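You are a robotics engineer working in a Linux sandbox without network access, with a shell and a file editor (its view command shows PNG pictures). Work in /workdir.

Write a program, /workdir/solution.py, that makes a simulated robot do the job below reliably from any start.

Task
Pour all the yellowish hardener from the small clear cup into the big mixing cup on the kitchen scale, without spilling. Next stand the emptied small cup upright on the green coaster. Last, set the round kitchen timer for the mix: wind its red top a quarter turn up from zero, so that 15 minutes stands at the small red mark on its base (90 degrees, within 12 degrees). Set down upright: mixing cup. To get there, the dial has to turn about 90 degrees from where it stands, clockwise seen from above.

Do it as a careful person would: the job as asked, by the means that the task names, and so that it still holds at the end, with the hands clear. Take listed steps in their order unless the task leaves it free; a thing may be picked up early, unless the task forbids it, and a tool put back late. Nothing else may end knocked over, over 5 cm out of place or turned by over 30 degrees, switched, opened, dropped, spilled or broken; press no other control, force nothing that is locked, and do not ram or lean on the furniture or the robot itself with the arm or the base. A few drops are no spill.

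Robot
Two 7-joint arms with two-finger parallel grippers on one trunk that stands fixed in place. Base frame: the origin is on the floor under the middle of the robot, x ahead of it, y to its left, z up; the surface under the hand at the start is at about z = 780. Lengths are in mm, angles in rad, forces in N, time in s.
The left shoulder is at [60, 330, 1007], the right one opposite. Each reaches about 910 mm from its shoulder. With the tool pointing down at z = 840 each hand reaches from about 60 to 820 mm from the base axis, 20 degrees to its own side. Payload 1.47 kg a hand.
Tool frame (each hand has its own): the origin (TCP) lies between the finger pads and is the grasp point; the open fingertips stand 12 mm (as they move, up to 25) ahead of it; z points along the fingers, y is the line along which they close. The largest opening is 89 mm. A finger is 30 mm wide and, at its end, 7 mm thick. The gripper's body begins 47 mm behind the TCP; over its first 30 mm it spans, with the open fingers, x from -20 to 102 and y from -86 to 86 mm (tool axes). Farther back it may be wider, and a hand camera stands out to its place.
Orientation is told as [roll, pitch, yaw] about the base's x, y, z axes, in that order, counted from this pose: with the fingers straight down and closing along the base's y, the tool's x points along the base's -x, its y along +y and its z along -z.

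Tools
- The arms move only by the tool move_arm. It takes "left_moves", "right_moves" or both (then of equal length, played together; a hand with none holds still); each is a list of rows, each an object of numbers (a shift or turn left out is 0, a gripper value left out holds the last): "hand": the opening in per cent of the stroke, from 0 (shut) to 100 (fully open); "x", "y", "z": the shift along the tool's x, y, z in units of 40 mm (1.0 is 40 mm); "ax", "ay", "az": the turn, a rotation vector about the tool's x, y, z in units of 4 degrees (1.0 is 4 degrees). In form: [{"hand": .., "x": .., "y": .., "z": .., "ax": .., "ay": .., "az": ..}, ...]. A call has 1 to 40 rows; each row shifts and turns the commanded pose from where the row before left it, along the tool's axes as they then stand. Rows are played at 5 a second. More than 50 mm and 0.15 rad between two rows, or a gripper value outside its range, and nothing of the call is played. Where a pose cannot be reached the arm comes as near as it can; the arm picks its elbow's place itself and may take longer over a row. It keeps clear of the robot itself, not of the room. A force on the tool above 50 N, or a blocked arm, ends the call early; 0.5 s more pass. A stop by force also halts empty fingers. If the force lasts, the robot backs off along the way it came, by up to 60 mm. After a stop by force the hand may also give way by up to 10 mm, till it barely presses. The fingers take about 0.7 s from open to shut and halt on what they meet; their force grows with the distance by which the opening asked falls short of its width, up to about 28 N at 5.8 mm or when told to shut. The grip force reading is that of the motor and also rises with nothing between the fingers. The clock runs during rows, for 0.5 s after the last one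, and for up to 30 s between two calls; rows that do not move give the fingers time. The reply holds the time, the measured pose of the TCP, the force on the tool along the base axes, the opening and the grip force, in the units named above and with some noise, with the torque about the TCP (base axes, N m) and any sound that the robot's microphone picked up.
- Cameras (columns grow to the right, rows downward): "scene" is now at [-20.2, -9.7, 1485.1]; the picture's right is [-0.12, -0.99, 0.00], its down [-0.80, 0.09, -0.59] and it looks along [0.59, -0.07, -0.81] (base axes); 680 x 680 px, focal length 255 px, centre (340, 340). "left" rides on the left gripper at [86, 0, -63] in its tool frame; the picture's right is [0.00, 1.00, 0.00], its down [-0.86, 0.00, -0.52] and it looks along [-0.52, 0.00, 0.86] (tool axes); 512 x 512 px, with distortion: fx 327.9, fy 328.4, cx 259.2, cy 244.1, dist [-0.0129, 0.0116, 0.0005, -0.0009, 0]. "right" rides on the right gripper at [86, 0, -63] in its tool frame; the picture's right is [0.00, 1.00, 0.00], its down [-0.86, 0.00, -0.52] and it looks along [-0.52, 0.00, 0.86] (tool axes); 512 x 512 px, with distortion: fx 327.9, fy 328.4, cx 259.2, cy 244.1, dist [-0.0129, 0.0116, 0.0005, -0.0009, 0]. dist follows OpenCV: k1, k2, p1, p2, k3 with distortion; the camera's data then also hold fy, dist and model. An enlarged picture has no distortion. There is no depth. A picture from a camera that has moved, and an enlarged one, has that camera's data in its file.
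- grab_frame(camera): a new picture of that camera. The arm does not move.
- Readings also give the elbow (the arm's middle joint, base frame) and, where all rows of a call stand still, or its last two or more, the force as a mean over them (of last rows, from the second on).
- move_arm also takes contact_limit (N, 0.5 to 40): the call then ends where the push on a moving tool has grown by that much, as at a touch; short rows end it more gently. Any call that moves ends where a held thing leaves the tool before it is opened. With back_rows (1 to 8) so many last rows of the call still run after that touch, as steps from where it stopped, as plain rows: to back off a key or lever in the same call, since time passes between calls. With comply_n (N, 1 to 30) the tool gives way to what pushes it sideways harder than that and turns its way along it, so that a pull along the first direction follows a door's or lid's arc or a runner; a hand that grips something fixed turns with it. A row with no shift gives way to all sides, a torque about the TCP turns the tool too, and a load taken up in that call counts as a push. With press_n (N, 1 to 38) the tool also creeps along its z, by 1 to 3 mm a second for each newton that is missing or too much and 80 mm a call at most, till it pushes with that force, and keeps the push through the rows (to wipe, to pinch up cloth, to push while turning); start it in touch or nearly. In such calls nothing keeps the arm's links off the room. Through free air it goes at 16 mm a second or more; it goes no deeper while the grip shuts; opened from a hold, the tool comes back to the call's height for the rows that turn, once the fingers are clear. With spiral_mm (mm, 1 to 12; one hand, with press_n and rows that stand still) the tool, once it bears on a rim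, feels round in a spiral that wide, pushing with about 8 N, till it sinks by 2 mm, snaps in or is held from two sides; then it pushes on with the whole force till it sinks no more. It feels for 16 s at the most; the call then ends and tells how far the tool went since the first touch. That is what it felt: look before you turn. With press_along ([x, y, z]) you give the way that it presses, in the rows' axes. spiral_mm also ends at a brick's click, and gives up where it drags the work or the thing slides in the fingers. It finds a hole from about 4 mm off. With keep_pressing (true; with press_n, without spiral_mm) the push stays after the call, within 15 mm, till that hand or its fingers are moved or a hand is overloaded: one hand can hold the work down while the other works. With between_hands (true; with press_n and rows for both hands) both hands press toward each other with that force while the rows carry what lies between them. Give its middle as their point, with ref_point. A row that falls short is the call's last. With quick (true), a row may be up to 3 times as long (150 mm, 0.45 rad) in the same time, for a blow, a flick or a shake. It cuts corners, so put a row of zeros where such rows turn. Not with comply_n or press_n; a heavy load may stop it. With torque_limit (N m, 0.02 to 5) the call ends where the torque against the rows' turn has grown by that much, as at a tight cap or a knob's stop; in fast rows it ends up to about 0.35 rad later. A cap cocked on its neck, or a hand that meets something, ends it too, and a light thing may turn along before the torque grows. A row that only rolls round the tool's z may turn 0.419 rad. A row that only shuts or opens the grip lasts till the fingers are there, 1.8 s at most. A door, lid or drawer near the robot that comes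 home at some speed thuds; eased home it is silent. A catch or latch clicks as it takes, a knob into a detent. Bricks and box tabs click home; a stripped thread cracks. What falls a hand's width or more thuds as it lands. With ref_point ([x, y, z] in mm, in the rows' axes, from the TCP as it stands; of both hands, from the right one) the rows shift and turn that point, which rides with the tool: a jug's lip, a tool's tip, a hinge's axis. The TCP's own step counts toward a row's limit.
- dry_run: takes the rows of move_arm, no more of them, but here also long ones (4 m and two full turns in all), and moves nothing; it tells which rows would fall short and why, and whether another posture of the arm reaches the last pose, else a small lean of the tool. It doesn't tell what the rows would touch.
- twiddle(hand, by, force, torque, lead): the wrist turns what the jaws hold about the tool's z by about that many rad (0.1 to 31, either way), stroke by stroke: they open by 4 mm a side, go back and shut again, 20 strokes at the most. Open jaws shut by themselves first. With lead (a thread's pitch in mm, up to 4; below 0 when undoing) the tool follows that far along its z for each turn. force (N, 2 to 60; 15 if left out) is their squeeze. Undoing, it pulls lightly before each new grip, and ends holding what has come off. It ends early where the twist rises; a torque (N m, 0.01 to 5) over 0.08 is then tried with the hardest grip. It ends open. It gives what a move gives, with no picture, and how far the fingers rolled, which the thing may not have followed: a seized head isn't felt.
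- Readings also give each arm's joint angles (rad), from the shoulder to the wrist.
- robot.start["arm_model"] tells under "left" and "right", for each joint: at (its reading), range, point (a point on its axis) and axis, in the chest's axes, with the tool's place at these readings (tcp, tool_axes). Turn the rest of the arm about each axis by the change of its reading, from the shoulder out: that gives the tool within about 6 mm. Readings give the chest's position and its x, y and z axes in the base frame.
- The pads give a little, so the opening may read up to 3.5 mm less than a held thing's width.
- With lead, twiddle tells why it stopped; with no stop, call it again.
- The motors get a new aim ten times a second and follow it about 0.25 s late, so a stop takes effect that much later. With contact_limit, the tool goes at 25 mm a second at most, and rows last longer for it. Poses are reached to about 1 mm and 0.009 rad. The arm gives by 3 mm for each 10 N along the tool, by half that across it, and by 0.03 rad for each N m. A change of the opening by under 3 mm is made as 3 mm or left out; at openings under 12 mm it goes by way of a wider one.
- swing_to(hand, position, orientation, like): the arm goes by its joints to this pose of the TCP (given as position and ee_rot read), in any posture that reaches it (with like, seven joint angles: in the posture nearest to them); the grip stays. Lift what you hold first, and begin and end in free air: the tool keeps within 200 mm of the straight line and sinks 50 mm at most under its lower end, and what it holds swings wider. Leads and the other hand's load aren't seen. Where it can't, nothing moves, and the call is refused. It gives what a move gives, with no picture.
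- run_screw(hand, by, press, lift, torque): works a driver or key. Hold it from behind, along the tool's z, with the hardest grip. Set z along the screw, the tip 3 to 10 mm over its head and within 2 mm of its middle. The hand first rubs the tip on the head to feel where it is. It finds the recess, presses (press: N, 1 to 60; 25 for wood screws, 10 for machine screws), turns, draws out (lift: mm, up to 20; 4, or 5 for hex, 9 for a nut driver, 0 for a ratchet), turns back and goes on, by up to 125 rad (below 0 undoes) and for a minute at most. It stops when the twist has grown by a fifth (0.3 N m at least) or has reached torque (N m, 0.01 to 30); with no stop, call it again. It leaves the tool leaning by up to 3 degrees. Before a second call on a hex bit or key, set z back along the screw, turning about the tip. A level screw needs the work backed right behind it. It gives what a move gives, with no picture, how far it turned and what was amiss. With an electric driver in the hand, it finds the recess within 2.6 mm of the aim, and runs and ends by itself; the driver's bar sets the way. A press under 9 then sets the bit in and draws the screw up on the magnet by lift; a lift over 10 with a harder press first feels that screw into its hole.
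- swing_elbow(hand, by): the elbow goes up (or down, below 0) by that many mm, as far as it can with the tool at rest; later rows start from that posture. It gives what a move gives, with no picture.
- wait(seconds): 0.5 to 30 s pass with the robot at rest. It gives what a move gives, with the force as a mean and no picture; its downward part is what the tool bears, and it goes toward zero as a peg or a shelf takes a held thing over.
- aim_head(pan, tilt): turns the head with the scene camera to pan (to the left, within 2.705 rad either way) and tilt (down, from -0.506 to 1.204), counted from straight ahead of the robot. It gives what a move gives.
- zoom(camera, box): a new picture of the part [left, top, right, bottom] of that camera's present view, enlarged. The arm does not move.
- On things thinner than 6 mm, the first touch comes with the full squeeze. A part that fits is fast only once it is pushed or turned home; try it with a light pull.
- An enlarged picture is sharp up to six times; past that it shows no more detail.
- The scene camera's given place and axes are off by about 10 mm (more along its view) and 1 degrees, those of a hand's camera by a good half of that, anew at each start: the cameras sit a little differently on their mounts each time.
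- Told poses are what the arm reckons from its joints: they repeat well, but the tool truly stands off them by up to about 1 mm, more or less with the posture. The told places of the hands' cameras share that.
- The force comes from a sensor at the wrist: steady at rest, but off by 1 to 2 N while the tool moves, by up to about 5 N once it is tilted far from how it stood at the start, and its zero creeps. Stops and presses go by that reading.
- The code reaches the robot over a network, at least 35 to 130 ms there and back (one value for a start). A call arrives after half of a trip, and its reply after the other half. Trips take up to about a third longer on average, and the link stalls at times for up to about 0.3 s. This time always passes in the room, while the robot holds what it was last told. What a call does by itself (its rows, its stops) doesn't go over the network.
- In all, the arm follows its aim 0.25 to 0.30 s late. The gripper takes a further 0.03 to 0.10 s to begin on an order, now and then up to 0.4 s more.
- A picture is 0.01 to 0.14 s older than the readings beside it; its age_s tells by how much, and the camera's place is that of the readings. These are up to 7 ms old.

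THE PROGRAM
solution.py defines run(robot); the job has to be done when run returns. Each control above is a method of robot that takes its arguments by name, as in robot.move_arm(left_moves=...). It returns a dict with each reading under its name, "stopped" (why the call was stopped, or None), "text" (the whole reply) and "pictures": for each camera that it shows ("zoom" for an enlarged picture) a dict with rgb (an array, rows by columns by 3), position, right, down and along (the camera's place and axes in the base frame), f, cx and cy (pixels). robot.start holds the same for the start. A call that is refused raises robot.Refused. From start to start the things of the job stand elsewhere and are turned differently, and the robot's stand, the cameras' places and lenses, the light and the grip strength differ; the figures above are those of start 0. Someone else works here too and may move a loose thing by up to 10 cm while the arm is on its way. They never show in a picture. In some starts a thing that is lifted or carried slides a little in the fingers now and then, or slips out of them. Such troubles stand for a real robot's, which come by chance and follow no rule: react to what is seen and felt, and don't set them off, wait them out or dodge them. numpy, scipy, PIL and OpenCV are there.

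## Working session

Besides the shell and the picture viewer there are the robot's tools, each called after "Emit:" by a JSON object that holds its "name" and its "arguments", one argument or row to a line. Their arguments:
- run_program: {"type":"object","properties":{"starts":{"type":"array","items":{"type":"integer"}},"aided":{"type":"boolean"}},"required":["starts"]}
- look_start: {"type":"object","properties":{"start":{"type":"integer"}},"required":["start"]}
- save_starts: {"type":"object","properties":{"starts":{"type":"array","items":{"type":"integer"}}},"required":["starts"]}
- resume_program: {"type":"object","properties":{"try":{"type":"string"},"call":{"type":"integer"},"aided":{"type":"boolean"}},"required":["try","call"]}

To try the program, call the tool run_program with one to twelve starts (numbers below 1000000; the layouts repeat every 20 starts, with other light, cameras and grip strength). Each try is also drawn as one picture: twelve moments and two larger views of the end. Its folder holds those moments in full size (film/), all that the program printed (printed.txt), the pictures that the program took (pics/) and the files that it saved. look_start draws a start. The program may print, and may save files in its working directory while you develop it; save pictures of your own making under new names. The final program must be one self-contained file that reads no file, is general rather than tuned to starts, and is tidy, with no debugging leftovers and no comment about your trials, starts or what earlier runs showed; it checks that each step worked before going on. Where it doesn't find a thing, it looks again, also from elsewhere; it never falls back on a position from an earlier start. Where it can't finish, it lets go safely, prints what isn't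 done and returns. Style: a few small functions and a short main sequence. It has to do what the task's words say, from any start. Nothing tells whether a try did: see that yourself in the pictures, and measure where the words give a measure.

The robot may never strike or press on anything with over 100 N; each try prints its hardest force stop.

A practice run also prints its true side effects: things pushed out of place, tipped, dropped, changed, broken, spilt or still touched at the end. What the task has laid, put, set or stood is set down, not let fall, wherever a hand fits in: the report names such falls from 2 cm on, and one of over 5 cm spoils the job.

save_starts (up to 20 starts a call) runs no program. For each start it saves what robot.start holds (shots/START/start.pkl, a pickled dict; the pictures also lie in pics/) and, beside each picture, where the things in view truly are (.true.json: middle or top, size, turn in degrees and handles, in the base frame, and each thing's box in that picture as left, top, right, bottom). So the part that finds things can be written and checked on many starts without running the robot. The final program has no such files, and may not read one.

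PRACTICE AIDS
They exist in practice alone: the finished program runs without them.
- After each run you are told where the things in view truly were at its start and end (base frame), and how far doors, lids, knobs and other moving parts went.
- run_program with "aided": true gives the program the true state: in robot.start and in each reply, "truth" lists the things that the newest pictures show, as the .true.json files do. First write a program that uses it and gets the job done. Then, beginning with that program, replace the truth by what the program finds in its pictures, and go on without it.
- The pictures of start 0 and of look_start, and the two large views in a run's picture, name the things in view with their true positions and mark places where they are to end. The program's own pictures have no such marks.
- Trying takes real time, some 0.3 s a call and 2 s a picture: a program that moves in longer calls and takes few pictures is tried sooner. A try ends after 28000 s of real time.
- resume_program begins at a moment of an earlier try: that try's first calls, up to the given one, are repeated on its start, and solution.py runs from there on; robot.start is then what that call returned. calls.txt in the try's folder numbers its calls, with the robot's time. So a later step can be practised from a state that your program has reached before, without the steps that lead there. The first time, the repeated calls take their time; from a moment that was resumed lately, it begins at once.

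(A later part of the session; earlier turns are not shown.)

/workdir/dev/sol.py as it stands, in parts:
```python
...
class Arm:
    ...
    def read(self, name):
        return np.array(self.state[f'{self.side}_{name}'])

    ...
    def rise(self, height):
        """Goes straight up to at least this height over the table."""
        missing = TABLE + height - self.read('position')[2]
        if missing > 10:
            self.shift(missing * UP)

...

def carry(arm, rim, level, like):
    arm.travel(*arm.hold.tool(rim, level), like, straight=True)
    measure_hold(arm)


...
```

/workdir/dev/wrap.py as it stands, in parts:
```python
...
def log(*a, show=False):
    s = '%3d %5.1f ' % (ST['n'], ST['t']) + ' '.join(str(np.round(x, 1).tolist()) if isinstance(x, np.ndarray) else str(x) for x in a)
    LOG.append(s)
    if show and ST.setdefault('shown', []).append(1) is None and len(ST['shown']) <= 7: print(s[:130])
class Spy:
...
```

```bash
cd /workdir && f(){ grep "move_arm\|swing_to\|HOLD\|STOP\|SLID\|FALLEN\|MOVED\|SURVEY" runs/$1/log.txt | awk -v a=$2 -v b=$3 '$1>=a && $1<=b' | sed 's/ q \[.*//' | cut -c1-170; echo; }; f 027_start41 111 121; f 027_start41 170 179; f 027_start42 112 120; f 027_start50 138 154;  f 027_start50 178 206
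```

```text
111 138.6 FALLEN [344.0, -300.0, 815.3] lying [336.0, -292.0, 815.3] 216 0.86 true [341.0, -293.0, 815.0] 85
112 140.5 swing_to right [335.9, -291.9, 1000.1] w 89.0 g 0.1 F [0.3, 0.5, -0.6]
113 140.5 FALLEN [336.0, -292.0, 815.3] lying [336.0, -292.0, 815.3] 216 0.83 true [341.0, -293.0, 815.0] 85
114 143.1 swing_to right [291.7, -324.5, 926.1] w 89.0 g 0.0 F [0.1, 0.7, -0.5]
115 148.8 move_arm right [326.4, -299.2, 825.3] w 89.0 g 0.1 F [0.0, 0.6, -0.3]
116 150.0 move_arm right [326.3, -299.2, 825.4] w 76.5 g 0.7 F [0.0, 0.7, -0.2]
117 151.2 move_arm right [326.4, -299.2, 825.7] w 74.9 g 6.1 F [-0.1, 0.7, 0.7]
118 153.1 move_arm right [325.5, -299.0, 999.9] w 74.9 g 6.1 F [0.1, 0.2, -1.1]
119 154.5 swing_to right [330.8, -304.7, 1011.3] w 72.0 g 0.1 F [0.6, 0.4, -0.2]
119 154.5 STOP stopped (right hand): the held thing left the tool; 
120 155.5 move_arm right [330.3, -304.7, 1011.1] w 69.1 g 0.1 F [0.0, 0.5, -0.6]
121 156.5 move_arm right [330.3, -304.7, 1011.0] w 65.9 g 0.0 F [0.0, 0.5, -0.6]

170 213.3 swing_to right [377.6, -390.3, 999.9] w 89.0 g 0.1 F [0.3, 0.9, 0.0]
171 213.3 FALLEN [378.0, -390.0, 820.0] lying [390.0, -367.0, 815.3] 20 0.87 true [385.0, -362.0, 815.0] 85
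172 215.7 swing_to right [390.0, -367.3, 1000.4] w 89.0 g 0.1 F [-0.1, 0.7, -0.4]
173 215.7 FALLEN [390.0, -367.0, 815.3] lying [391.0, -365.0, 815.3] 23 0.77 true [385.0, -362.0, 815.0] 85
174 218.3 swing_to right [442.0, -343.6, 926.0] w 89.0 g 0.0 F [-0.1, 0.2, -0.2]
175 223.3 move_arm right [401.6, -360.7, 824.8] w 89.0 g 0.1 F [0.1, 0.4, -0.2]
176 224.5 move_arm right [401.9, -360.7, 825.0] w 76.8 g 1.2 F [0.2, 0.4, -0.2]
177 225.7 move_arm right [402.1, -360.7, 825.5] w 75.2 g 6.2 F [0.5, 0.5, 0.9]
178 226.9 move_arm right [402.1, -360.1, 920.0] w 73.0 g 0.0 F [0.2, 0.6, 0.7]
178 226.9 STOP stopped in row 4 (right hand): the held thing left t
179 227.9 move_arm right [402.0, -360.1, 920.2] w 69.4 g 0.0 F [0.0, 0.2, -0.1]

112 145.8 FALLEN [392.0, -253.0, 815.3] lying [391.0, -255.0, 815.3] 317 0.83 true [390.0, -255.0, 815.0] 85
113 148.3 swing_to right [431.9, -292.9, 926.2] w 88.8 g 0.1 F [0.4, -1.6, 0.5]
114 153.4 move_arm right [399.9, -263.1, 825.7] w 88.8 g 0.0 F [0.3, -1.2, 0.8]
115 154.7 move_arm right [399.9, -263.0, 825.6] w 75.9 g 0.6 F [0.3, -1.1, 0.9]
116 156.0 move_arm right [400.0, -263.1, 826.0] w 74.7 g 5.8 F [0.5, -1.7, 1.7]
117 157.2 move_arm right [400.2, -263.2, 826.2] w 73.2 g 11.8 F [0.5, -1.5, 1.9]
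118 159.3 move_arm right [399.1, -263.7, 999.1] w 73.2 g 12.0 F [0.2, -1.3, 0.3]
119 160.9 swing_to right [400.5, -200.2, 1106.5] w 68.1 g 0.2 F [-0.4, 0.5, 0.2]
119 160.9 STOP stopped (right hand): the held thing left the tool; 
120 162.0 move_arm right [400.4, -200.2, 1106.6] w 65.1 g 0.1 F [-0.3, 0.1, 0.2]

138 160.2 swing_to right [410.2, -144.6, 929.5] w 88.7 g 0.1 F [1.1, 0.1, -0.4]
140 160.2 SURVEY small cup [419.2, -64.0, 870.3] err [0.2, 0.0, 0.3] mount [0.4, -0.5, 1.1] [0.1, 0.0, -0.0] dial 0.0
141 161.4 swing_to right [409.9, -143.1, 930.9] w 88.7 g 0.0 F [0.7, 0.0, -0.2]
143 162.8 move_arm right [411.0, -142.6, 857.7] w 88.7 g 0.1 F [1.0, 0.0, -0.4]
145 164.2 move_arm right [413.7, -117.8, 836.8] w 88.7 g 0.0 F [1.0, -0.2, -0.3]
147 165.9 move_arm right [418.3, -73.2, 837.2] w 88.7 g 0.0 F [0.5, -0.2, -0.1]
149 167.7 move_arm right [418.4, -73.4, 837.2] w 76.0 g 0.1 F [0.8, -0.2, -0.3]
150 169.3 move_arm right [418.4, -73.5, 837.6] w 74.5 g 4.4 F [0.6, -0.6, 0.6]
151 170.4 move_arm right [418.3, -73.9, 838.0] w 73.2 g 12.3 F [0.6, -0.5, 1.5]
152 171.6 move_arm right [418.9, -73.1, 857.0] w 74.5 g 2.8 F [0.6, 0.0, -0.7]
153 172.3 move_arm right [418.9, -73.1, 857.0] w 64.8 g 0.1 F [0.6, -0.1, -0.6]
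153 172.3 STOP stopped in row 2 (right hand): the held thing left t
154 173.3 move_arm right [418.9, -73.1, 857.0] w 61.6 g 0.1 F [0.8, -0.1, -0.5]

178 199.9 FALLEN [438.0, 46.0, 815.3] lying [438.0, 46.0, 815.3] 83 0.82 true [439.0, 46.0, 815.0] 85
179 202.5 swing_to left [445.4, 100.8, 926.6] w 88.7 g 0.0 F [-1.0, 0.1, -0.6]
180 207.7 move_arm left [440.1, 57.2, 825.2] w 88.7 g 0.1 F [-1.1, 0.3, -0.3]
181 208.9 move_arm left [440.0, 57.0, 825.3] w 76.0 g 0.4 F [-1.3, 0.1, -0.2]
182 210.7 move_arm left [440.1, 57.2, 825.7] w 74.9 g 5.7 F [-1.6, 0.5, 2.2]
183 211.9 move_arm left [439.9, 57.5, 826.4] w 73.2 g 12.0 F [-0.5, 0.7, 2.5]
184 213.9 move_arm left [440.2, 58.1, 998.2] w 73.2 g 11.7 F [-1.2, 0.2, -0.8]
185 216.2 swing_to left [399.9, 199.9, 1106.2] w 73.2 g 11.1 F [-0.7, 0.1, -0.1]
186 217.3 swing_to left [486.1, 241.4, 1121.3] w 73.2 g 11.5 F [-0.6, -0.5, -1.0]
187 218.5 swing_to left [556.2, 273.2, 1155.7] w 73.2 g 12.1 F [-1.2, -1.5, -0.5]
188 219.6 swing_to left [606.2, 285.4, 1192.8] w 73.2 g 11.3 F [-1.6, -2.0, -0.5]
189 220.7 swing_to left [636.7, 277.1, 1221.3] w 73.2 g 11.5 F [-2.2, -2.4, -0.7]
190 221.9 swing_to left [647.0, 252.3, 1232.3] w 73.2 g 11.4 F [-2.6, -2.4, -0.7]
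191 223.1 swing_to left [637.5, 220.8, 1222.2] w 73.2 g 11.4 F [-3.0, -2.7, -0.9]
192 224.2 swing_to left [604.6, 192.8, 1193.0] w 73.2 g 11.5 F [-3.2, -2.5, -1.3]
193 225.3 swing_to left [551.9, 177.4, 1157.0] w 73.2 g 11.9 F [-3.1, -1.7, -1.1]
194 226.4 swing_to left [480.6, 179.3, 1123.9] w 73.2 g 11.2 F [-3.0, -1.4, -1.5]
195 227.5 swing_to left [400.5, 199.5, 1106.9] w 72.8 g 9.9 F [-2.7, -0.3, -1.1]
196 227.5 HOLD [-13.2, 0.8, -32.4] [-0.5, 3.6, 0.0] true [-3.2, -0.1, 14.3] 3
200 231.7 swing_to left [361.6, 164.4, 1026.9] w 72.8 g 10.8 F [-2.6, 0.0, -0.8]
201 232.8 swing_to left [312.0, 129.5, 946.7] w 73.2 g 0.2 F [-2.8, 0.6, -0.3]
202 234.0 move_arm left [312.1, 129.8, 947.0] w 66.9 g 0.0 F [-2.7, 0.4, -0.2]
202 234.0 STOP stopped in row 2 (left hand): the held thing left th
203 235.2 move_arm left [312.1, 129.8, 947.3] w 62.9 g 0.1 F [-2.8, 0.6, -0.2]
204 236.2 move_arm left [312.1, 129.8, 947.4] w 60.0 g 0.0 F [-2.7, 0.6, -0.2]
205 237.2 move_arm left [312.1, 129.8, 947.4] w 56.0 g 0.0 F [-2.7, 0.6, -0.3]
206 238.2 move_arm left [312.1, 129.8, 947.4] w 52.8 g 0.0 F [-2.8, 0.6, -0.2]
```

```bash
cd /workdir && cat > dev/events.py <<'E'
import re, sys, glob, numpy as np
ev=[]; expo={}
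for d in sorted(sum([glob.glob('runs/%s_*'%a) for a in sys.argv[1:]],[])):
    try: L=open(d+'/log.txt').read().split('\n')
    except: continue
    empty=False; R={'left':[], 'right':[]}
    for l in L:
        if 'LIQUID' in l: empty=True
        if 'DROP' in l: R['left'].append(None)
        m=re.match(r'\s*(\d+)\s+([\d.]+) (move_arm|swing_to) (left|right) \[(.*?)\] w ([\d.]+) g ([-\d.]+)',l)
        if m: R[m[4]].append((int(m[1]),float(m[2]),np.array(eval(m[5])),float(m[6]),float(m[7]),empty))
    for h,rs in R.items():
        for i,(a,b) in enumerate(zip(rs,rs[1:])):
            if a is None or b is None or a[3]<64 or a[3]>80 or a[4]<2 or b[3]>85: continue
            if np.linalg.norm(a[2]-b[2])<3 and b[1]-a[1]<3: continue
            k=('E' if a[5] else 'F', int(min(a[4],12)//3)); expo[k]=expo.get(k,0)+min(b[1]-a[1],10)
            if b[4]<a[4]*0.6:
                later=[r for r in rs[i+1:i+4] if r]
                out=not any(r[4]>2 and 64<r[3]<80 for r in later[1:]) and b[4]<3
                ev.append((k,out)); print(d[5:],h[0],a[0],'E' if a[5] else 'F','%.1f->%.1f'%(a[4],b[4]),'w %.1f->%.1f'%(a[3],b[3]),'dz %.0f'%(b[2][2]-a[2][2]),'OUT' if out else '')
for k in sorted(expo): print(k,'%.0f s'%expo[k],'events',sum(e[0]==k for e in ev),'out',sum(e[0]==k and e[1] for e in ev))
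E
python3 dev/events.py 017 018 019 021 022 023 024 025 027 | tail -70
```

```text
017_start8 l 66 E 11.6->0.0 w 71.3->66.1 dz -20 OUT
019_start5 l 72 E 9.8->1.2 w 69.6->66.0 dz -35 OUT
019_start5 l 150 E 15.9->0.0 w 72.8->65.2 dz 103 OUT
019_start5 l 183 E 15.9->0.1 w 72.8->64.0 dz -54 OUT
022_start13 l 175 E 9.0->0.0 w 68.8->65.2 dz 29 OUT
022_start13 l 224 E 9.6->0.0 w 72.5->68.4 dz 31 OUT
022_start14 l 42 F 9.4->4.2 w 71.9->73.6 dz 20 
022_start14 l 166 E 7.3->0.1 w 67.7->68.3 dz 33 OUT
022_start14 l 223 E 6.1->3.4 w 65.3->63.7 dz 6 
022_start17 l 130 F 6.6->3.1 w 71.3->70.8 dz 47 
022_start17 l 224 E 6.9->3.5 w 64.4->64.4 dz -20 
022_start8 l 205 E 5.8->0.1 w 68.8->66.1 dz -20 OUT
022_start8 l 247 E 3.5->0.7 w 74.9->74.9 dz -82 OUT
023_start1 l 75 E 5.2->1.2 w 71.1->69.7 dz -33 
023_start1 l 81 E 6.8->0.0 w 65.3->62.6 dz -36 OUT
023_start6 l 113 E 11.3->0.1 w 73.3->69.4 dz 109 OUT
024_start2 l 156 E 21.9->0.0 w 67.5->69.6 dz 28 
025_start26 l 41 F 9.6->0.8 w 72.8->74.4 dz 20 
027_start41 r 118 E 6.1->0.1 w 74.9->72.0 dz 11 OUT
027_start41 r 150 E 8.6->0.1 w 75.2->72.0 dz 175 OUT
027_start41 r 177 E 6.2->0.0 w 75.2->73.0 dz 94 OUT
027_start41 r 226 E 3.5->1.8 w 73.9->73.3 dz -5 
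027_start42 r 118 E 12.0->0.2 w 73.2->68.1 dz 107 OUT
027_start43 l 86 E 9.1->4.9 w 72.1->71.3 dz -13 
027_start50 l 84 E 7.0->4.1 w 71.6->70.9 dz -26 
027_start50 l 86 E 4.7->1.1 w 70.9->73.9 dz -0 
027_start50 l 200 E 10.8->0.2 w 72.8->73.2 dz -80 OUT
027_start50 r 151 E 12.3->2.8 w 73.2->74.5 dz 19 OUT
('E', 0) 1 s events 0 out 0
('E', 1) 312 s events 5 out 2
('E', 2) 567 s events 8 out 5
('E', 3) 704 s events 7 out 6
('E', 4) 514 s events 5 out 4
('F', 0) 2 s events 0 out 0
('F', 1) 166 s events 0 out 0
('F', 2) 668 s events 1 out 0
('F', 3) 808 s events 2 out 0
('F', 4) 769 s events 0 out 0
```

```bash
cd /workdir && cat > dev/stale.py <<'E'

# ======== dev only: each thing seems to have been moved once ========
_find, _survey2 = find, survey
RNG = np.random.default_rng(int(time.time() * 1000) % 2**31)
def off(key):
    if ST.get(key): return np.zeros(3)
    ST[key] = True; a = RNG.uniform(0, 6.28); o = RNG.uniform(30, 100) * np.array([np.cos(a), np.sin(a), 0])
    log('STALE', key, o, show=True); return o
def find(arm, thing, hover, hint=None):
    return _find(arm, thing, hover, hint) + off('find ' + thing.name)
def survey(arm, thing, guess, poses):
    f = _survey2(arm, thing, guess, poses)
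    return f and (f[0] + off('survey ' + thing.name), f[1])
E
sed "s/len(ST\['shown'\]) <= 7/len(ST['shown']) <= 0/" dev/wrap.py > dev/wrapq.py; cat dev/sol.py dev/wrapq.py dev/stale.py > solution.py && python3 -c "import solution"
```

```text
(no output)
```

Emit:
{"name": "run_program", "arguments": {
  "starts": [62,67,74,77],
  "aided": true
}}

```text
start 62: the program ran to its end; ended at 249 s after 235 calls; force stops 0; side effects: none; picture: runs/028_start62/film.png
truly, at the start (base frame, mm): small mixing cup middle [224.0, 263.0, 825.0], turned -83.0 degrees; mixing cup middle [799.0, 135.0, 882.0], turned 75.0 degrees; resin coaster middle [331.0, 113.0, 784.0], turned 107.0 degrees; dial middle [427.0, -5.0, 828.0], turned to 0.0 degrees (shut 0.0, open 355.0)
truly, at the end (base frame, mm): small mixing cup middle [332.0, 114.0, 834.0], turned -83.0 degrees; mixing cup middle [799.0, 135.0, 882.0], turned 75.0 degrees; resin coaster middle [331.0, 113.0, 784.0], turned 107.0 degrees; dial middle [427.0, -5.0, 828.0], turned to 90.1 degrees (shut 0.0, open 355.0); kitchen timer middle [427.0, -5.0, 797.0], turned 95.0 degrees; glove box middle [597.0, -156.0, 812.0], turned -98.0 degrees; power key middle [719.0, 154.0, 801.0], slid to -0.0 (shut 0.0, open 2.0); kitchen scale middle [792.0, 129.0, 792.0], turned -78.0 degrees
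truly, parts that move: dial turns from 0 (shut) to 355 (open) degrees: 0 at the start, 0 to 91.8 on the way, 90.1 at the end; power key slides from 0 (shut) to 2 (open) mm: -0 at the start, -0 to -0 on the way, -0 at the end; tare key slides from 0 (shut) to 2 (open) mm: -0 at the start, -0 to -0 on the way, -0 at the end
slides 1

start 67: the program ran to its end; ended at 261 s after 242 calls; force stops 0; side effects: none; picture: runs/028_start67/film.png
truly, at the start (base frame, mm): small mixing cup middle [223.0, 207.0, 825.0], turned -1.0 degrees; mixing cup middle [799.0, 135.0, 882.0], turned 75.0 degrees; resin coaster middle [255.0, -90.0, 784.0], turned -40.0 degrees; dial middle [393.0, -126.0, 828.0], turned to 0.0 degrees (shut 0.0, open 355.0); kitchen timer middle [393.0, -126.0, 797.0], turned -17.0 degrees
truly, at the end (base frame, mm): small mixing cup middle [241.0, -119.0, 834.0], turned -36.0 degrees; mixing cup middle [799.0, 135.0, 882.0], turned 75.0 degrees; resin coaster middle [255.0, -90.0, 784.0], turned -40.0 degrees; dial middle [394.0, -125.0, 828.0], turned to 88.9 degrees (shut 0.0, open 355.0); kitchen timer middle [394.0, -125.0, 797.0], turned -18.0 degrees; glove box middle [597.0, -156.0, 812.0], turned -98.0 degrees
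truly, parts that move: dial turns from 0 (shut) to 355 (open) degrees: 0 at the start, 0 to 91 on the way, 88.9 at the end; power key slides from 0 (shut) to 2 (open) mm: -0 at the start, -0 to -0 on the way, -0 at the end; tare key slides from 0 (shut) to 2 (open) mm: -0 at the start, -0 to -0 on the way, -0 at the end
slides 4

start 74: the program ran to its end; ended at 260 s after 238 calls; force stops 0; side effects: none; picture: runs/028_start74/film.png
truly, at the start (base frame, mm): small mixing cup middle [294.0, 164.0, 825.0], turned -73.0 degrees; mixing cup middle [799.0, 135.0, 882.0], turned 75.0 degrees; resin coaster middle [439.0, -33.0, 784.0], turned -125.0 degrees; dial middle [304.0, -99.0, 828.0], turned to 0.0 degrees (shut 0.0, open 355.0); kitchen timer middle [304.0, -99.0, 797.0], turned -95.0 degrees
truly, at the end (base frame, mm): small mixing cup middle [439.0, -30.0, 834.0], turned -55.0 degrees; mixing cup middle [799.0, 135.0, 882.0], turned 75.0 degrees; resin coaster middle [439.0, -33.0, 784.0], turned -125.0 degrees; dial middle [305.0, -98.0, 828.0], turned to 89.8 degrees (shut 0.0, open 355.0); kitchen timer middle [305.0, -98.0, 797.0], turned -96.0 degrees; glove box middle [597.0, -156.0, 812.0], turned -98.0 degrees
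truly, parts that move: dial turns from 0 (shut) to 355 (open) degrees: 0 at the start, 0 to 91.8 on the way, 89.8 at the end; power key slides from 0 (shut) to 2 (open) mm: -0 at the start, -0 to -0 on the way, -0 at the end; tare key slides from 0 (shut) to 2 (open) mm: -0 at the start, -0 to -0 on the way, -0 at the end
Once more: stopped in row 2 (left hand): the held thing left the tool; the commanded pose is now the measured one.
slides 1

start 77: the program ran to its end; ended at 193 s after 185 calls; force stops 0; side effects: none; picture: runs/028_start77/film.png
truly, at the start (base frame, mm): small mixing cup middle [236.0, 82.0, 825.0], turned -101.0 degrees; mixing cup middle [799.0, 85.0, 882.0], turned 75.0 degrees; resin coaster middle [261.0, -56.0, 784.0], turned -173.0 degrees; dial middle [263.0, -331.0, 828.0], turned to 0.0 degrees (shut 0.0, open 355.0)
truly, at the end (base frame, mm): small mixing cup middle [260.0, -57.0, 834.0], turned -86.0 degrees; mixing cup middle [799.0, 85.0, 882.0], turned 75.0 degrees; resin coaster middle [261.0, -56.0, 784.0], turned -173.0 degrees; dial middle [263.0, -331.0, 828.0], turned to 0.0 degrees (shut 0.0, open 355.0); kitchen timer middle [263.0, -331.0, 797.0], turned 161.0 degrees; glove box middle [597.0, -206.0, 812.0], turned -98.0 degrees
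truly, parts that move: dial turns from 0 (shut) to 355 (open) degrees: 0 at the start, 0 to 0 on the way, 0 at the end; power key slides from 0 (shut) to 2 (open) mm: -0 at the start, -0 to -0 on the way, -0 at the end; tare key slides from 0 (shut) to 2 (open) mm: -0 at the start, -0 to -0 on the way, -0 at the end
Not done: set the timer (it found no way there; nothing moved).
slides 1
```

```bash
cd /workdir && grep -v "swing_to" runs/028_start67/log.txt | sed 's/ q \[.*//' | awk '/LIQUID/{p=1} p' | grep -v "foot of" | cut -c1-170 | head -50; echo; tail -32 runs/028_start77/log.txt | cut -c1-220
```

```text
111 116.0 LIQUID 0.000
112 124.2 move_arm left [786.4, 186.8, 1125.5] w 71.2 g 4.5 F [-0.5, 0.6, 0.2]
113 124.2 SLID [2.0, 1.0, -1.0] tilt 3 [799.0, 186.0, 1123.0]
113 124.2 SEE small cup 15 [801.8, 186.2, 1164.3] score 0.90 err [2.8, 0.2, -6.7] 0.3s
113 124.2 SEE small cup 15 [803.0, 186.2, 1164.5] score 0.92 err [4.0, 0.2, -6.5] 0.3s
113 124.2 HOLD [-14.4, 0.6, -39.9] [-0.2, 5.9, -0.0] true [3.6, 0.9, 12.3] 3
116 126.3 HEAD coaster [254.0, -86.0, 789.0] 0.99 err [-1.0, 4.0, 0.0]
122 133.2 SLID [3.0, -1.0, 0.0] tilt 2 [277.0, -29.0, 940.0]
122 133.2 SEE small cup 15 [277.6, -31.2, 981.4] score 0.89 err [0.6, -2.2, -4.6] 0.3s
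122 133.2 SEE small cup 15 [277.6, -31.9, 981.6] score 0.88 err [0.6, -2.9, -4.4] 0.3s
122 133.2 HOLD [-15.0, -1.1, -42.6] [-0.9, 7.5, 0.0] true [6.1, 0.0, 12.4] 2
123 133.2 SEE small cup 15 [277.5, -32.2, 981.7] score 0.90 err [0.5, -3.2, -5.3] 0.3s
123 133.2 SEE small cup 15 [277.5, -32.3, 981.7] score 0.86 err [0.5, -3.3, -5.3] 0.3s
123 133.2 HOLD [-15.3, -1.1, -42.8] [-0.9, 7.7, 0.0] true [6.1, 0.0, 12.4] 2
124 133.2 SEE coaster 130 [254.9, -92.8, 782.6] score 0.83 err [-0.1, -2.8, -6.4] 0.2s
124 133.2 STALE find coaster [-94.1, 26.5, 0.0]
125 137.7 move_arm left [168.0, -55.8, 852.7] w 70.7 g 3.4 F [-0.4, -0.5, -0.4]
126 137.7 SEE small cup 15 [159.5, -69.4, 895.1] score 0.89 err [-0.5, -2.4, -4.9] 0.3s
126 137.7 SEE small cup 15 [159.5, -69.4, 895.1] score 0.89 err [-0.5, -2.4, -4.9] 0.3s
126 137.7 HOLD [-14.8, -1.5, -42.9] [-1.0, 7.7, 0.0] true [5.9, -0.5, 12.5] 2
127 137.7 SEE coaster 25 None score 0.12 err None 0.0s
128 140.3 move_arm left [167.6, -55.0, 938.2] w 70.7 g 3.7 F [-0.4, -0.3, -0.6]
131 141.4 HEAD coaster [255.0, -86.0, 789.0] 0.76 err [0.0, 4.0, 0.0]
133 142.8 SEE small cup 15 [276.6, -29.7, 978.9] score 0.86 err [0.6, -1.7, -4.1] 0.3s
133 142.8 SEE small cup 15 [276.6, -29.7, 978.9] score 0.86 err [0.6, -1.7, -4.1] 0.3s
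133 142.8 HOLD [-15.1, -0.9, -42.6] [-1.0, 7.7, 0.0] true [5.8, 0.1, 12.4] 1
134 142.8 SEE small cup 15 [276.9, -29.8, 978.9] score 0.85 err [0.9, -1.8, -4.1] 0.3s
134 142.8 SEE small cup 15 [276.9, -29.8, 978.9] score 0.86 err [0.9, -1.8, -4.1] 0.3s
134 142.8 HOLD [-15.1, -1.2, -42.6] [-1.0, 7.7, 0.0] true [5.8, 0.1, 12.4] 1
135 142.8 SEE coaster 130 [254.8, -92.8, 782.8] score 0.83 err [-0.2, -2.8, -6.2] 0.2s
136 146.8 move_arm left [257.6, -79.8, 853.0] w 70.7 g 3.4 F [-0.4, -0.2, -0.2]
137 146.8 SEE small cup 15 [252.6, -95.7, 895.0] score 1.00 err [-0.4, -2.7, -5.0] 0.3s
137 146.8 SEE small cup 15 [252.6, -95.6, 895.0] score 0.99 err [-0.4, -2.6, -5.0] 0.3s
137 146.8 HOLD [-15.2, -1.3, -42.5] [-0.9, 7.6, 0.0] true [5.7, -0.4, 12.7] 2
138 146.8 SEE coaster 25 [255.3, -92.2, 783.6] score 0.82 err [0.3, -2.2, -5.4] 0.0s
139 149.8 move_arm left [259.2, -78.6, 844.8] w 71.2 g 3.6 F [-0.1, -0.2, -0.4]
140 151.6 move_arm left [258.5, -79.3, 832.7] w 70.7 g 2.7 F [-0.1, 0.0, -0.3]
140 151.6 STOP stopped in row 6 (left hand): the force on the tool 
141 152.6 move_arm left [258.5, -79.4, 832.8] w 70.0 g 7.2 F [-0.3, 0.1, -0.3]
142 153.8 move_arm left [258.5, -79.4, 832.8] w 88.7 g 0.0 F [-0.2, 0.0, -0.1]
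143 156.6 move_arm left [282.4, -14.2, 905.8] w 88.7 g 0.0 F [-0.4, 0.0, -0.4]
144 157.5 move_arm left [282.4, -14.1, 920.5] w 88.7 g 0.0 F [-0.3, -0.1, -0.1]
146 159.9 SEE small cup 40 [255.1, -92.6, 876.5] score 1.00 err [2.1, -1.6, -2.5] 0.2s
146 159.9 SEE coaster 40 [256.5, -91.1, 777.4] score 0.73 err [1.5, -1.1, -11.6] 0.0s
160 175.3 HEAD timer [392.0, -123.0, 834.0] 0.97 err [-1.0, 3.0, 0.0]
162 179.1 SEE timer 130 [394.2, -124.0, 837.7] score 0.98 err [1.2, 2.0, 3.7] 0.1s
162 179.1 STALE find timer [71.5, 4.1, 0.0]
165 180.6 SEE timer 30 None score 0.18 err None 0.0s
165 180.6 SURVEY timer None err None mount [0.0, 0.0, 0.0] [0.0, 0.0, 0.0] dial 0.0
168 181.9 HEAD timer [392.0, -123.0, 834.0] 0.96 err [-1.0, 3.0, 0.0]

150 162.2 swing_to left [572.5, 324.8, 1316.9] w 88.8 g 0.2 F [-0.6, -0.3, -0.9] q [0.1, -0.33, 0.11, 1.82, -0.79, 0.95, 0.51] 
151 163.6 swing_to left [509.8, 366.2, 1268.7] w 88.8 g 0.1 F [-1.4, -0.2, -0.3] q [0.07, -0.39, 0.08, 1.81, -0.53, 1.25, 0.34] 
152 165.5 swing_to left [432.9, 364.2, 1226.2] w 88.8 g 0.0 F [-0.9, -0.2, -0.4] q [0.03, -0.45, 0.04, 1.82, -0.26, 1.54, 0.17] 
153 166.7 swing_to left [349.9, 329.6, 1207.1] w 88.8 g 0.1 F [-0.7, -0.4, -0.6] q [0.0, -0.51, -0.0, 1.81, -0.0, 1.84, 0.0] 
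154 167.5 swing_to right [350.0, -329.8, 1207.1] w 88.8 g 0.1 F [-0.1, 0.2, 0.0] q [0.0, -0.51, -0.0, 1.81, 0.0, 1.83, 0.0] 
157 168.6 HEAD timer [298.0, -348.0, 834.0] 0.96 err [35.0, -17.0, 0.0]
158 173.8 swing_to right [298.1, -347.8, 1019.9] w 88.8 g 0.0 F [-0.1, 0.7, 0.3] q [0.92, -0.44, -0.7, 2.21, 2.85, -1.29, -2.5] 
159 173.8 SEE timer 130 [258.7, -325.7, 826.2] score 1.00 err [-4.3, 5.3, -7.8] 0.1s
159 173.8 STALE find timer [7.1, -59.3, 0.0]
160 175.3 swing_to right [265.7, -385.7, 874.9] w 88.8 g 0.1 F [-0.1, 0.0, 0.0] q [0.89, -0.42, -0.91, 2.58, 2.71, -0.87, -2.44] 
162 175.3 SEE timer 30 None score 0.40 err None 0.1s
162 175.3 SURVEY timer None err None mount [0.0, 0.0, 0.0] [0.0, 0.0, 0.0] dial 0.0
165 176.6 HEAD timer [298.0, -348.0, 834.0] 0.96 err [35.0, -17.0, 0.0]
166 178.7 move_arm right [265.1, -384.5, 1000.2] w 88.8 g 0.1 F [-0.3, 0.5, 0.0] q [0.85, -0.6, -0.7, 2.35, 2.75, -1.29, -2.4] 
167 179.7 swing_to right [298.8, -347.9, 1020.0] w 88.8 g 0.1 F [-0.2, 0.3, 0.1] q [0.93, -0.44, -0.71, 2.2, 2.85, -1.3, -2.5] 
168 179.7 SEE timer 130 [258.6, -325.4, 826.0] score 1.00 err [-4.4, 5.6, -8.0] 0.1s
169 181.2 swing_to right [258.6, -325.0, 874.7] w 88.8 g 0.2 F [-0.2, 0.2, 0.1] q [0.9, -0.38, -0.69, 2.62, 2.82, -0.84, -2.29] 
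171 181.2 SEE timer 30 [262.4, -327.6, 832.7] score 1.00 err [-0.6, 3.4, -1.3] 0.1s
172 183.6 swing_to right [259.0, -325.5, 874.9] w 88.8 g 0.1 F [-0.2, 0.3, 0.0] q [0.92, -0.38, -0.7, 2.62, 2.82, -0.84, -1.09] 
174 183.6 SEE timer 30 [266.5, -329.6, 832.6] score 1.00 err [3.5, 1.4, -1.4] 0.1s
175 186.0 swing_to right [258.9, -325.3, 875.0] w 88.8 g 0.1 F [0.0, 0.1, 0.0] q [0.89, -0.37, -0.68, 2.62, 2.83, -0.84, 0.1] 
177 186.0 SEE timer 30 [266.1, -334.1, 832.2] score 1.00 err [3.1, -3.1, -1.8] 0.1s
178 188.4 swing_to right [258.7, -325.0, 875.1] w 88.8 g 0.0 F [-0.4, 0.3, 0.0] q [0.87, -0.36, -0.66, 2.62, 2.84, -0.84, 1.28] 
180 188.4 SEE timer 30 [261.8, -334.9, 832.7] score 0.99 err [-1.2, -3.9, -1.3] 0.1s
181 190.8 swing_to right [258.7, -325.1, 875.0] w 88.8 g 0.0 F [-0.2, 0.4, 0.2] q [0.83, -0.35, -0.64, 2.62, 2.86, -0.83, 2.46] 
183 190.8 SEE timer 30 [259.3, -331.8, 832.4] score 0.99 err [-3.7, -0.8, -1.6] 0.1s
183 190.8 SURVEY timer [263.1, -331.5, 834.0] err [0.1, -0.5, 0.0] mount [3.2, -0.9, -2.3] [-0.0, 0.1, -0.0] dial 0.0
183 190.8 STALE survey timer [-82.0, 27.3, 0.0]
183 190.8 TURN 92.5
184 190.8 REFUSED swing_to it found no way there; nothing moved
185 193.0 move_arm right [258.5, -326.1, 999.9] w 88.8 g 0.0 F [-0.3, 0.4, 0.1] q [0.83, -0.53, -0.52, 2.37, 2.88, -1.25, 2.5] 
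185 193.0 END
```

```bash
cd /workdir && awk '$1>=183' runs/028_start67/log.txt | grep "STALE\|MOVED\|swing_to\|move_arm\|TURN" | sed 's/ q \[.*//' | cut -c1-150 | head -20; grep -v "swing_to" runs/028_start74/log.txt | sed 's/ q \[.*//' | grep -B6 -A10 "left th" | grep -v "SEE" | cut -c1-150
```

```text
184 196.3 swing_to right [394.2, -124.0, 875.0] w 88.7 g 0.0 F [0.3, -0.1, -0.1]
186 196.3 STALE survey timer [-65.5, 39.2, 0.0]
186 196.3 TURN 92.5
187 200.3 swing_to right [327.1, -86.9, 874.9] w 88.7 g 0.2 F [0.4, -0.1, -0.1]
188 200.3 MOVED small mixing cup [253.0, -91.0, 834.0] [250.0, -95.0, 834.0] tilt 0
189 203.7 swing_to right [327.0, -86.9, 875.1] w 88.7 g 0.1 F [0.2, -0.1, 0.0]
190 203.7 MOVED small mixing cup [250.0, -95.0, 834.0] [241.0, -119.0, 834.0] tilt 0
195 206.9 move_arm right [326.8, -86.4, 1000.8] w 88.7 g 0.0 F [0.5, -0.1, 0.0]
196 209.3 swing_to right [543.0, -72.0, 1019.8] w 88.7 g 0.0 F [0.4, 0.0, 0.0]
201 213.5 swing_to right [391.0, -122.7, 1020.0] w 88.7 g 0.1 F [0.2, -0.1, 0.1]
203 215.0 swing_to right [395.1, -125.7, 874.4] w 88.7 g 0.1 F [0.4, -0.1, -0.3]
206 217.4 swing_to right [395.1, -125.6, 874.7] w 88.7 g 0.2 F [0.4, 0.0, 0.0]
209 219.8 swing_to right [395.2, -125.8, 874.6] w 88.7 g 0.0 F [0.3, 0.0, 0.0]
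212 222.2 swing_to right [395.0, -125.3, 874.8] w 88.7 g 0.0 F [0.4, 0.0, 0.1]
215 224.7 swing_to right [395.0, -125.4, 874.7] w 88.7 g 0.1 F [0.3, -0.2, -0.1]
217 224.7 TURN 92.5
218 228.5 swing_to right [393.3, -125.5, 874.7] w 88.7 g 0.1 F [0.3, 0.0, 0.1]
220 230.7 move_arm right [392.7, -126.2, 839.9] w 88.7 g 0.0 F [0.4, 0.0, 0.1]
221 231.9 move_arm right [392.7, -126.2, 840.0] w 66.0 g 0.0 F [0.4, -0.1, 0.3]
222 233.6 move_arm right [392.7, -126.2, 840.1] w 61.5 g 26.2 F [0.3, -0.2, 0.2]
 62  58.1 move_arm left [294.5, 172.6, 835.6] w 88.8 g 0.1 F [0.9, 0.7, -2.7]
 64  59.6 move_arm left [294.6, 172.9, 835.6] w 76.0 g 0.0 F [0.9, 0.8, -2.7]
 65  60.7 move_arm left [294.7, 173.2, 836.4] w 71.2 g 21.5 F [0.9, 1.7, -1.0]
 66  61.8 move_arm left [294.6, 172.3, 844.2] w 73.2 g 10.1 F [0.9, 0.7, -3.3]
 66  61.8 STOP stopped in row 2 (left hand): the held thing left th
 69  62.9 HEAD mixing cup [769.0, 141.0, 964.0] 0.56 err [-30.0, 6.0, 0.0]
 73  66.7 HOLD [-9.7, 0.7, -23.3] [-0.7, 0.7, -0.0] true [-12.7, 0.5, 17.3] 0
 74  66.7 STALE find mixing cup [81.9, 17.0, 0.0]
```

```bash
cd /workdir && python3 - <<'E'
s = open('dev/sol.py').read()
def rep(a, b, n=1):
    global s
    assert s.count(a) == n, (s.count(a), a)
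    s = s.replace(a, b)
rep("""def carry(arm, rim, level, like):
""", """def carry(arm, rim, level, like):
    arm.rise(150)
""")
open('dev/sol.py', 'w').write(s)
E
cp dev/sol.py solution.py && python3 -c "import solution" && sed -n '/^def recover_cup/,/^# ---.*timer/p;/^def with_cup/,$p' solution.py
```

```text
def recover_cup(left, right, table):
    """Gives an arm that holds the emptied cup mouth up; a cup that is held otherwise is laid down and taken anew."""
    for _ in range(2 * TRIES):
        arm = right if right.hold else left
        with suppress(Again):
            if not arm.hold:
                take_fallen(*find_fallen(left, right, table))
            elif measure_hold(arm):
                return arm
            else:
                put_back(arm)
    raise Trouble('the small cup fell and could not be taken up again')


# ---------------------------------------------------------------- the timer
def with_cup(take, step):
    """Does a step with the arm that holds the cup, taking the cup anew where that is needed."""
    for _ in range(TRIES):
        try:
            return step(take())
        except Again as why:
            print(f'Once more: {why}.')
    raise Trouble('the cup was lost too often')


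def clear_hand(arm):
    """Puts a cup that is still held back where it was taken from, opens the hand and lifts it clear."""
    try:
        if arm.hold:
            put_back(arm)
        elif arm.opening < STROKE:
            arm.grip(STROKE)
        arm.rise(220)
    except (Trouble, arm.robot.Refused) as why:
        print(f'The {arm.side} hand could not be cleared: {why}.')


def run(robot):
    left, right = Arm(robot, 'left'), Arm(robot, 'right')
    to_do = ['pour the hardener', 'stand the small cup on the coaster', 'set the timer']
    try:
        park(left, right)
        table = view_table(robot)
        with_cup(lambda: take_cup(left), pour)
        to_do.pop(0)
        cup = with_cup(lambda: recover_cup(left, right, table), stand_on_coaster)
        to_do.pop(0)
        park(left, right)
        wind_timer(right, cup)
    except (Trouble, robot.Refused) as why:
        print(f'Not done: {", ".join(to_do)} ({why}).')
    clear_hand(left)
    clear_hand(right)
```

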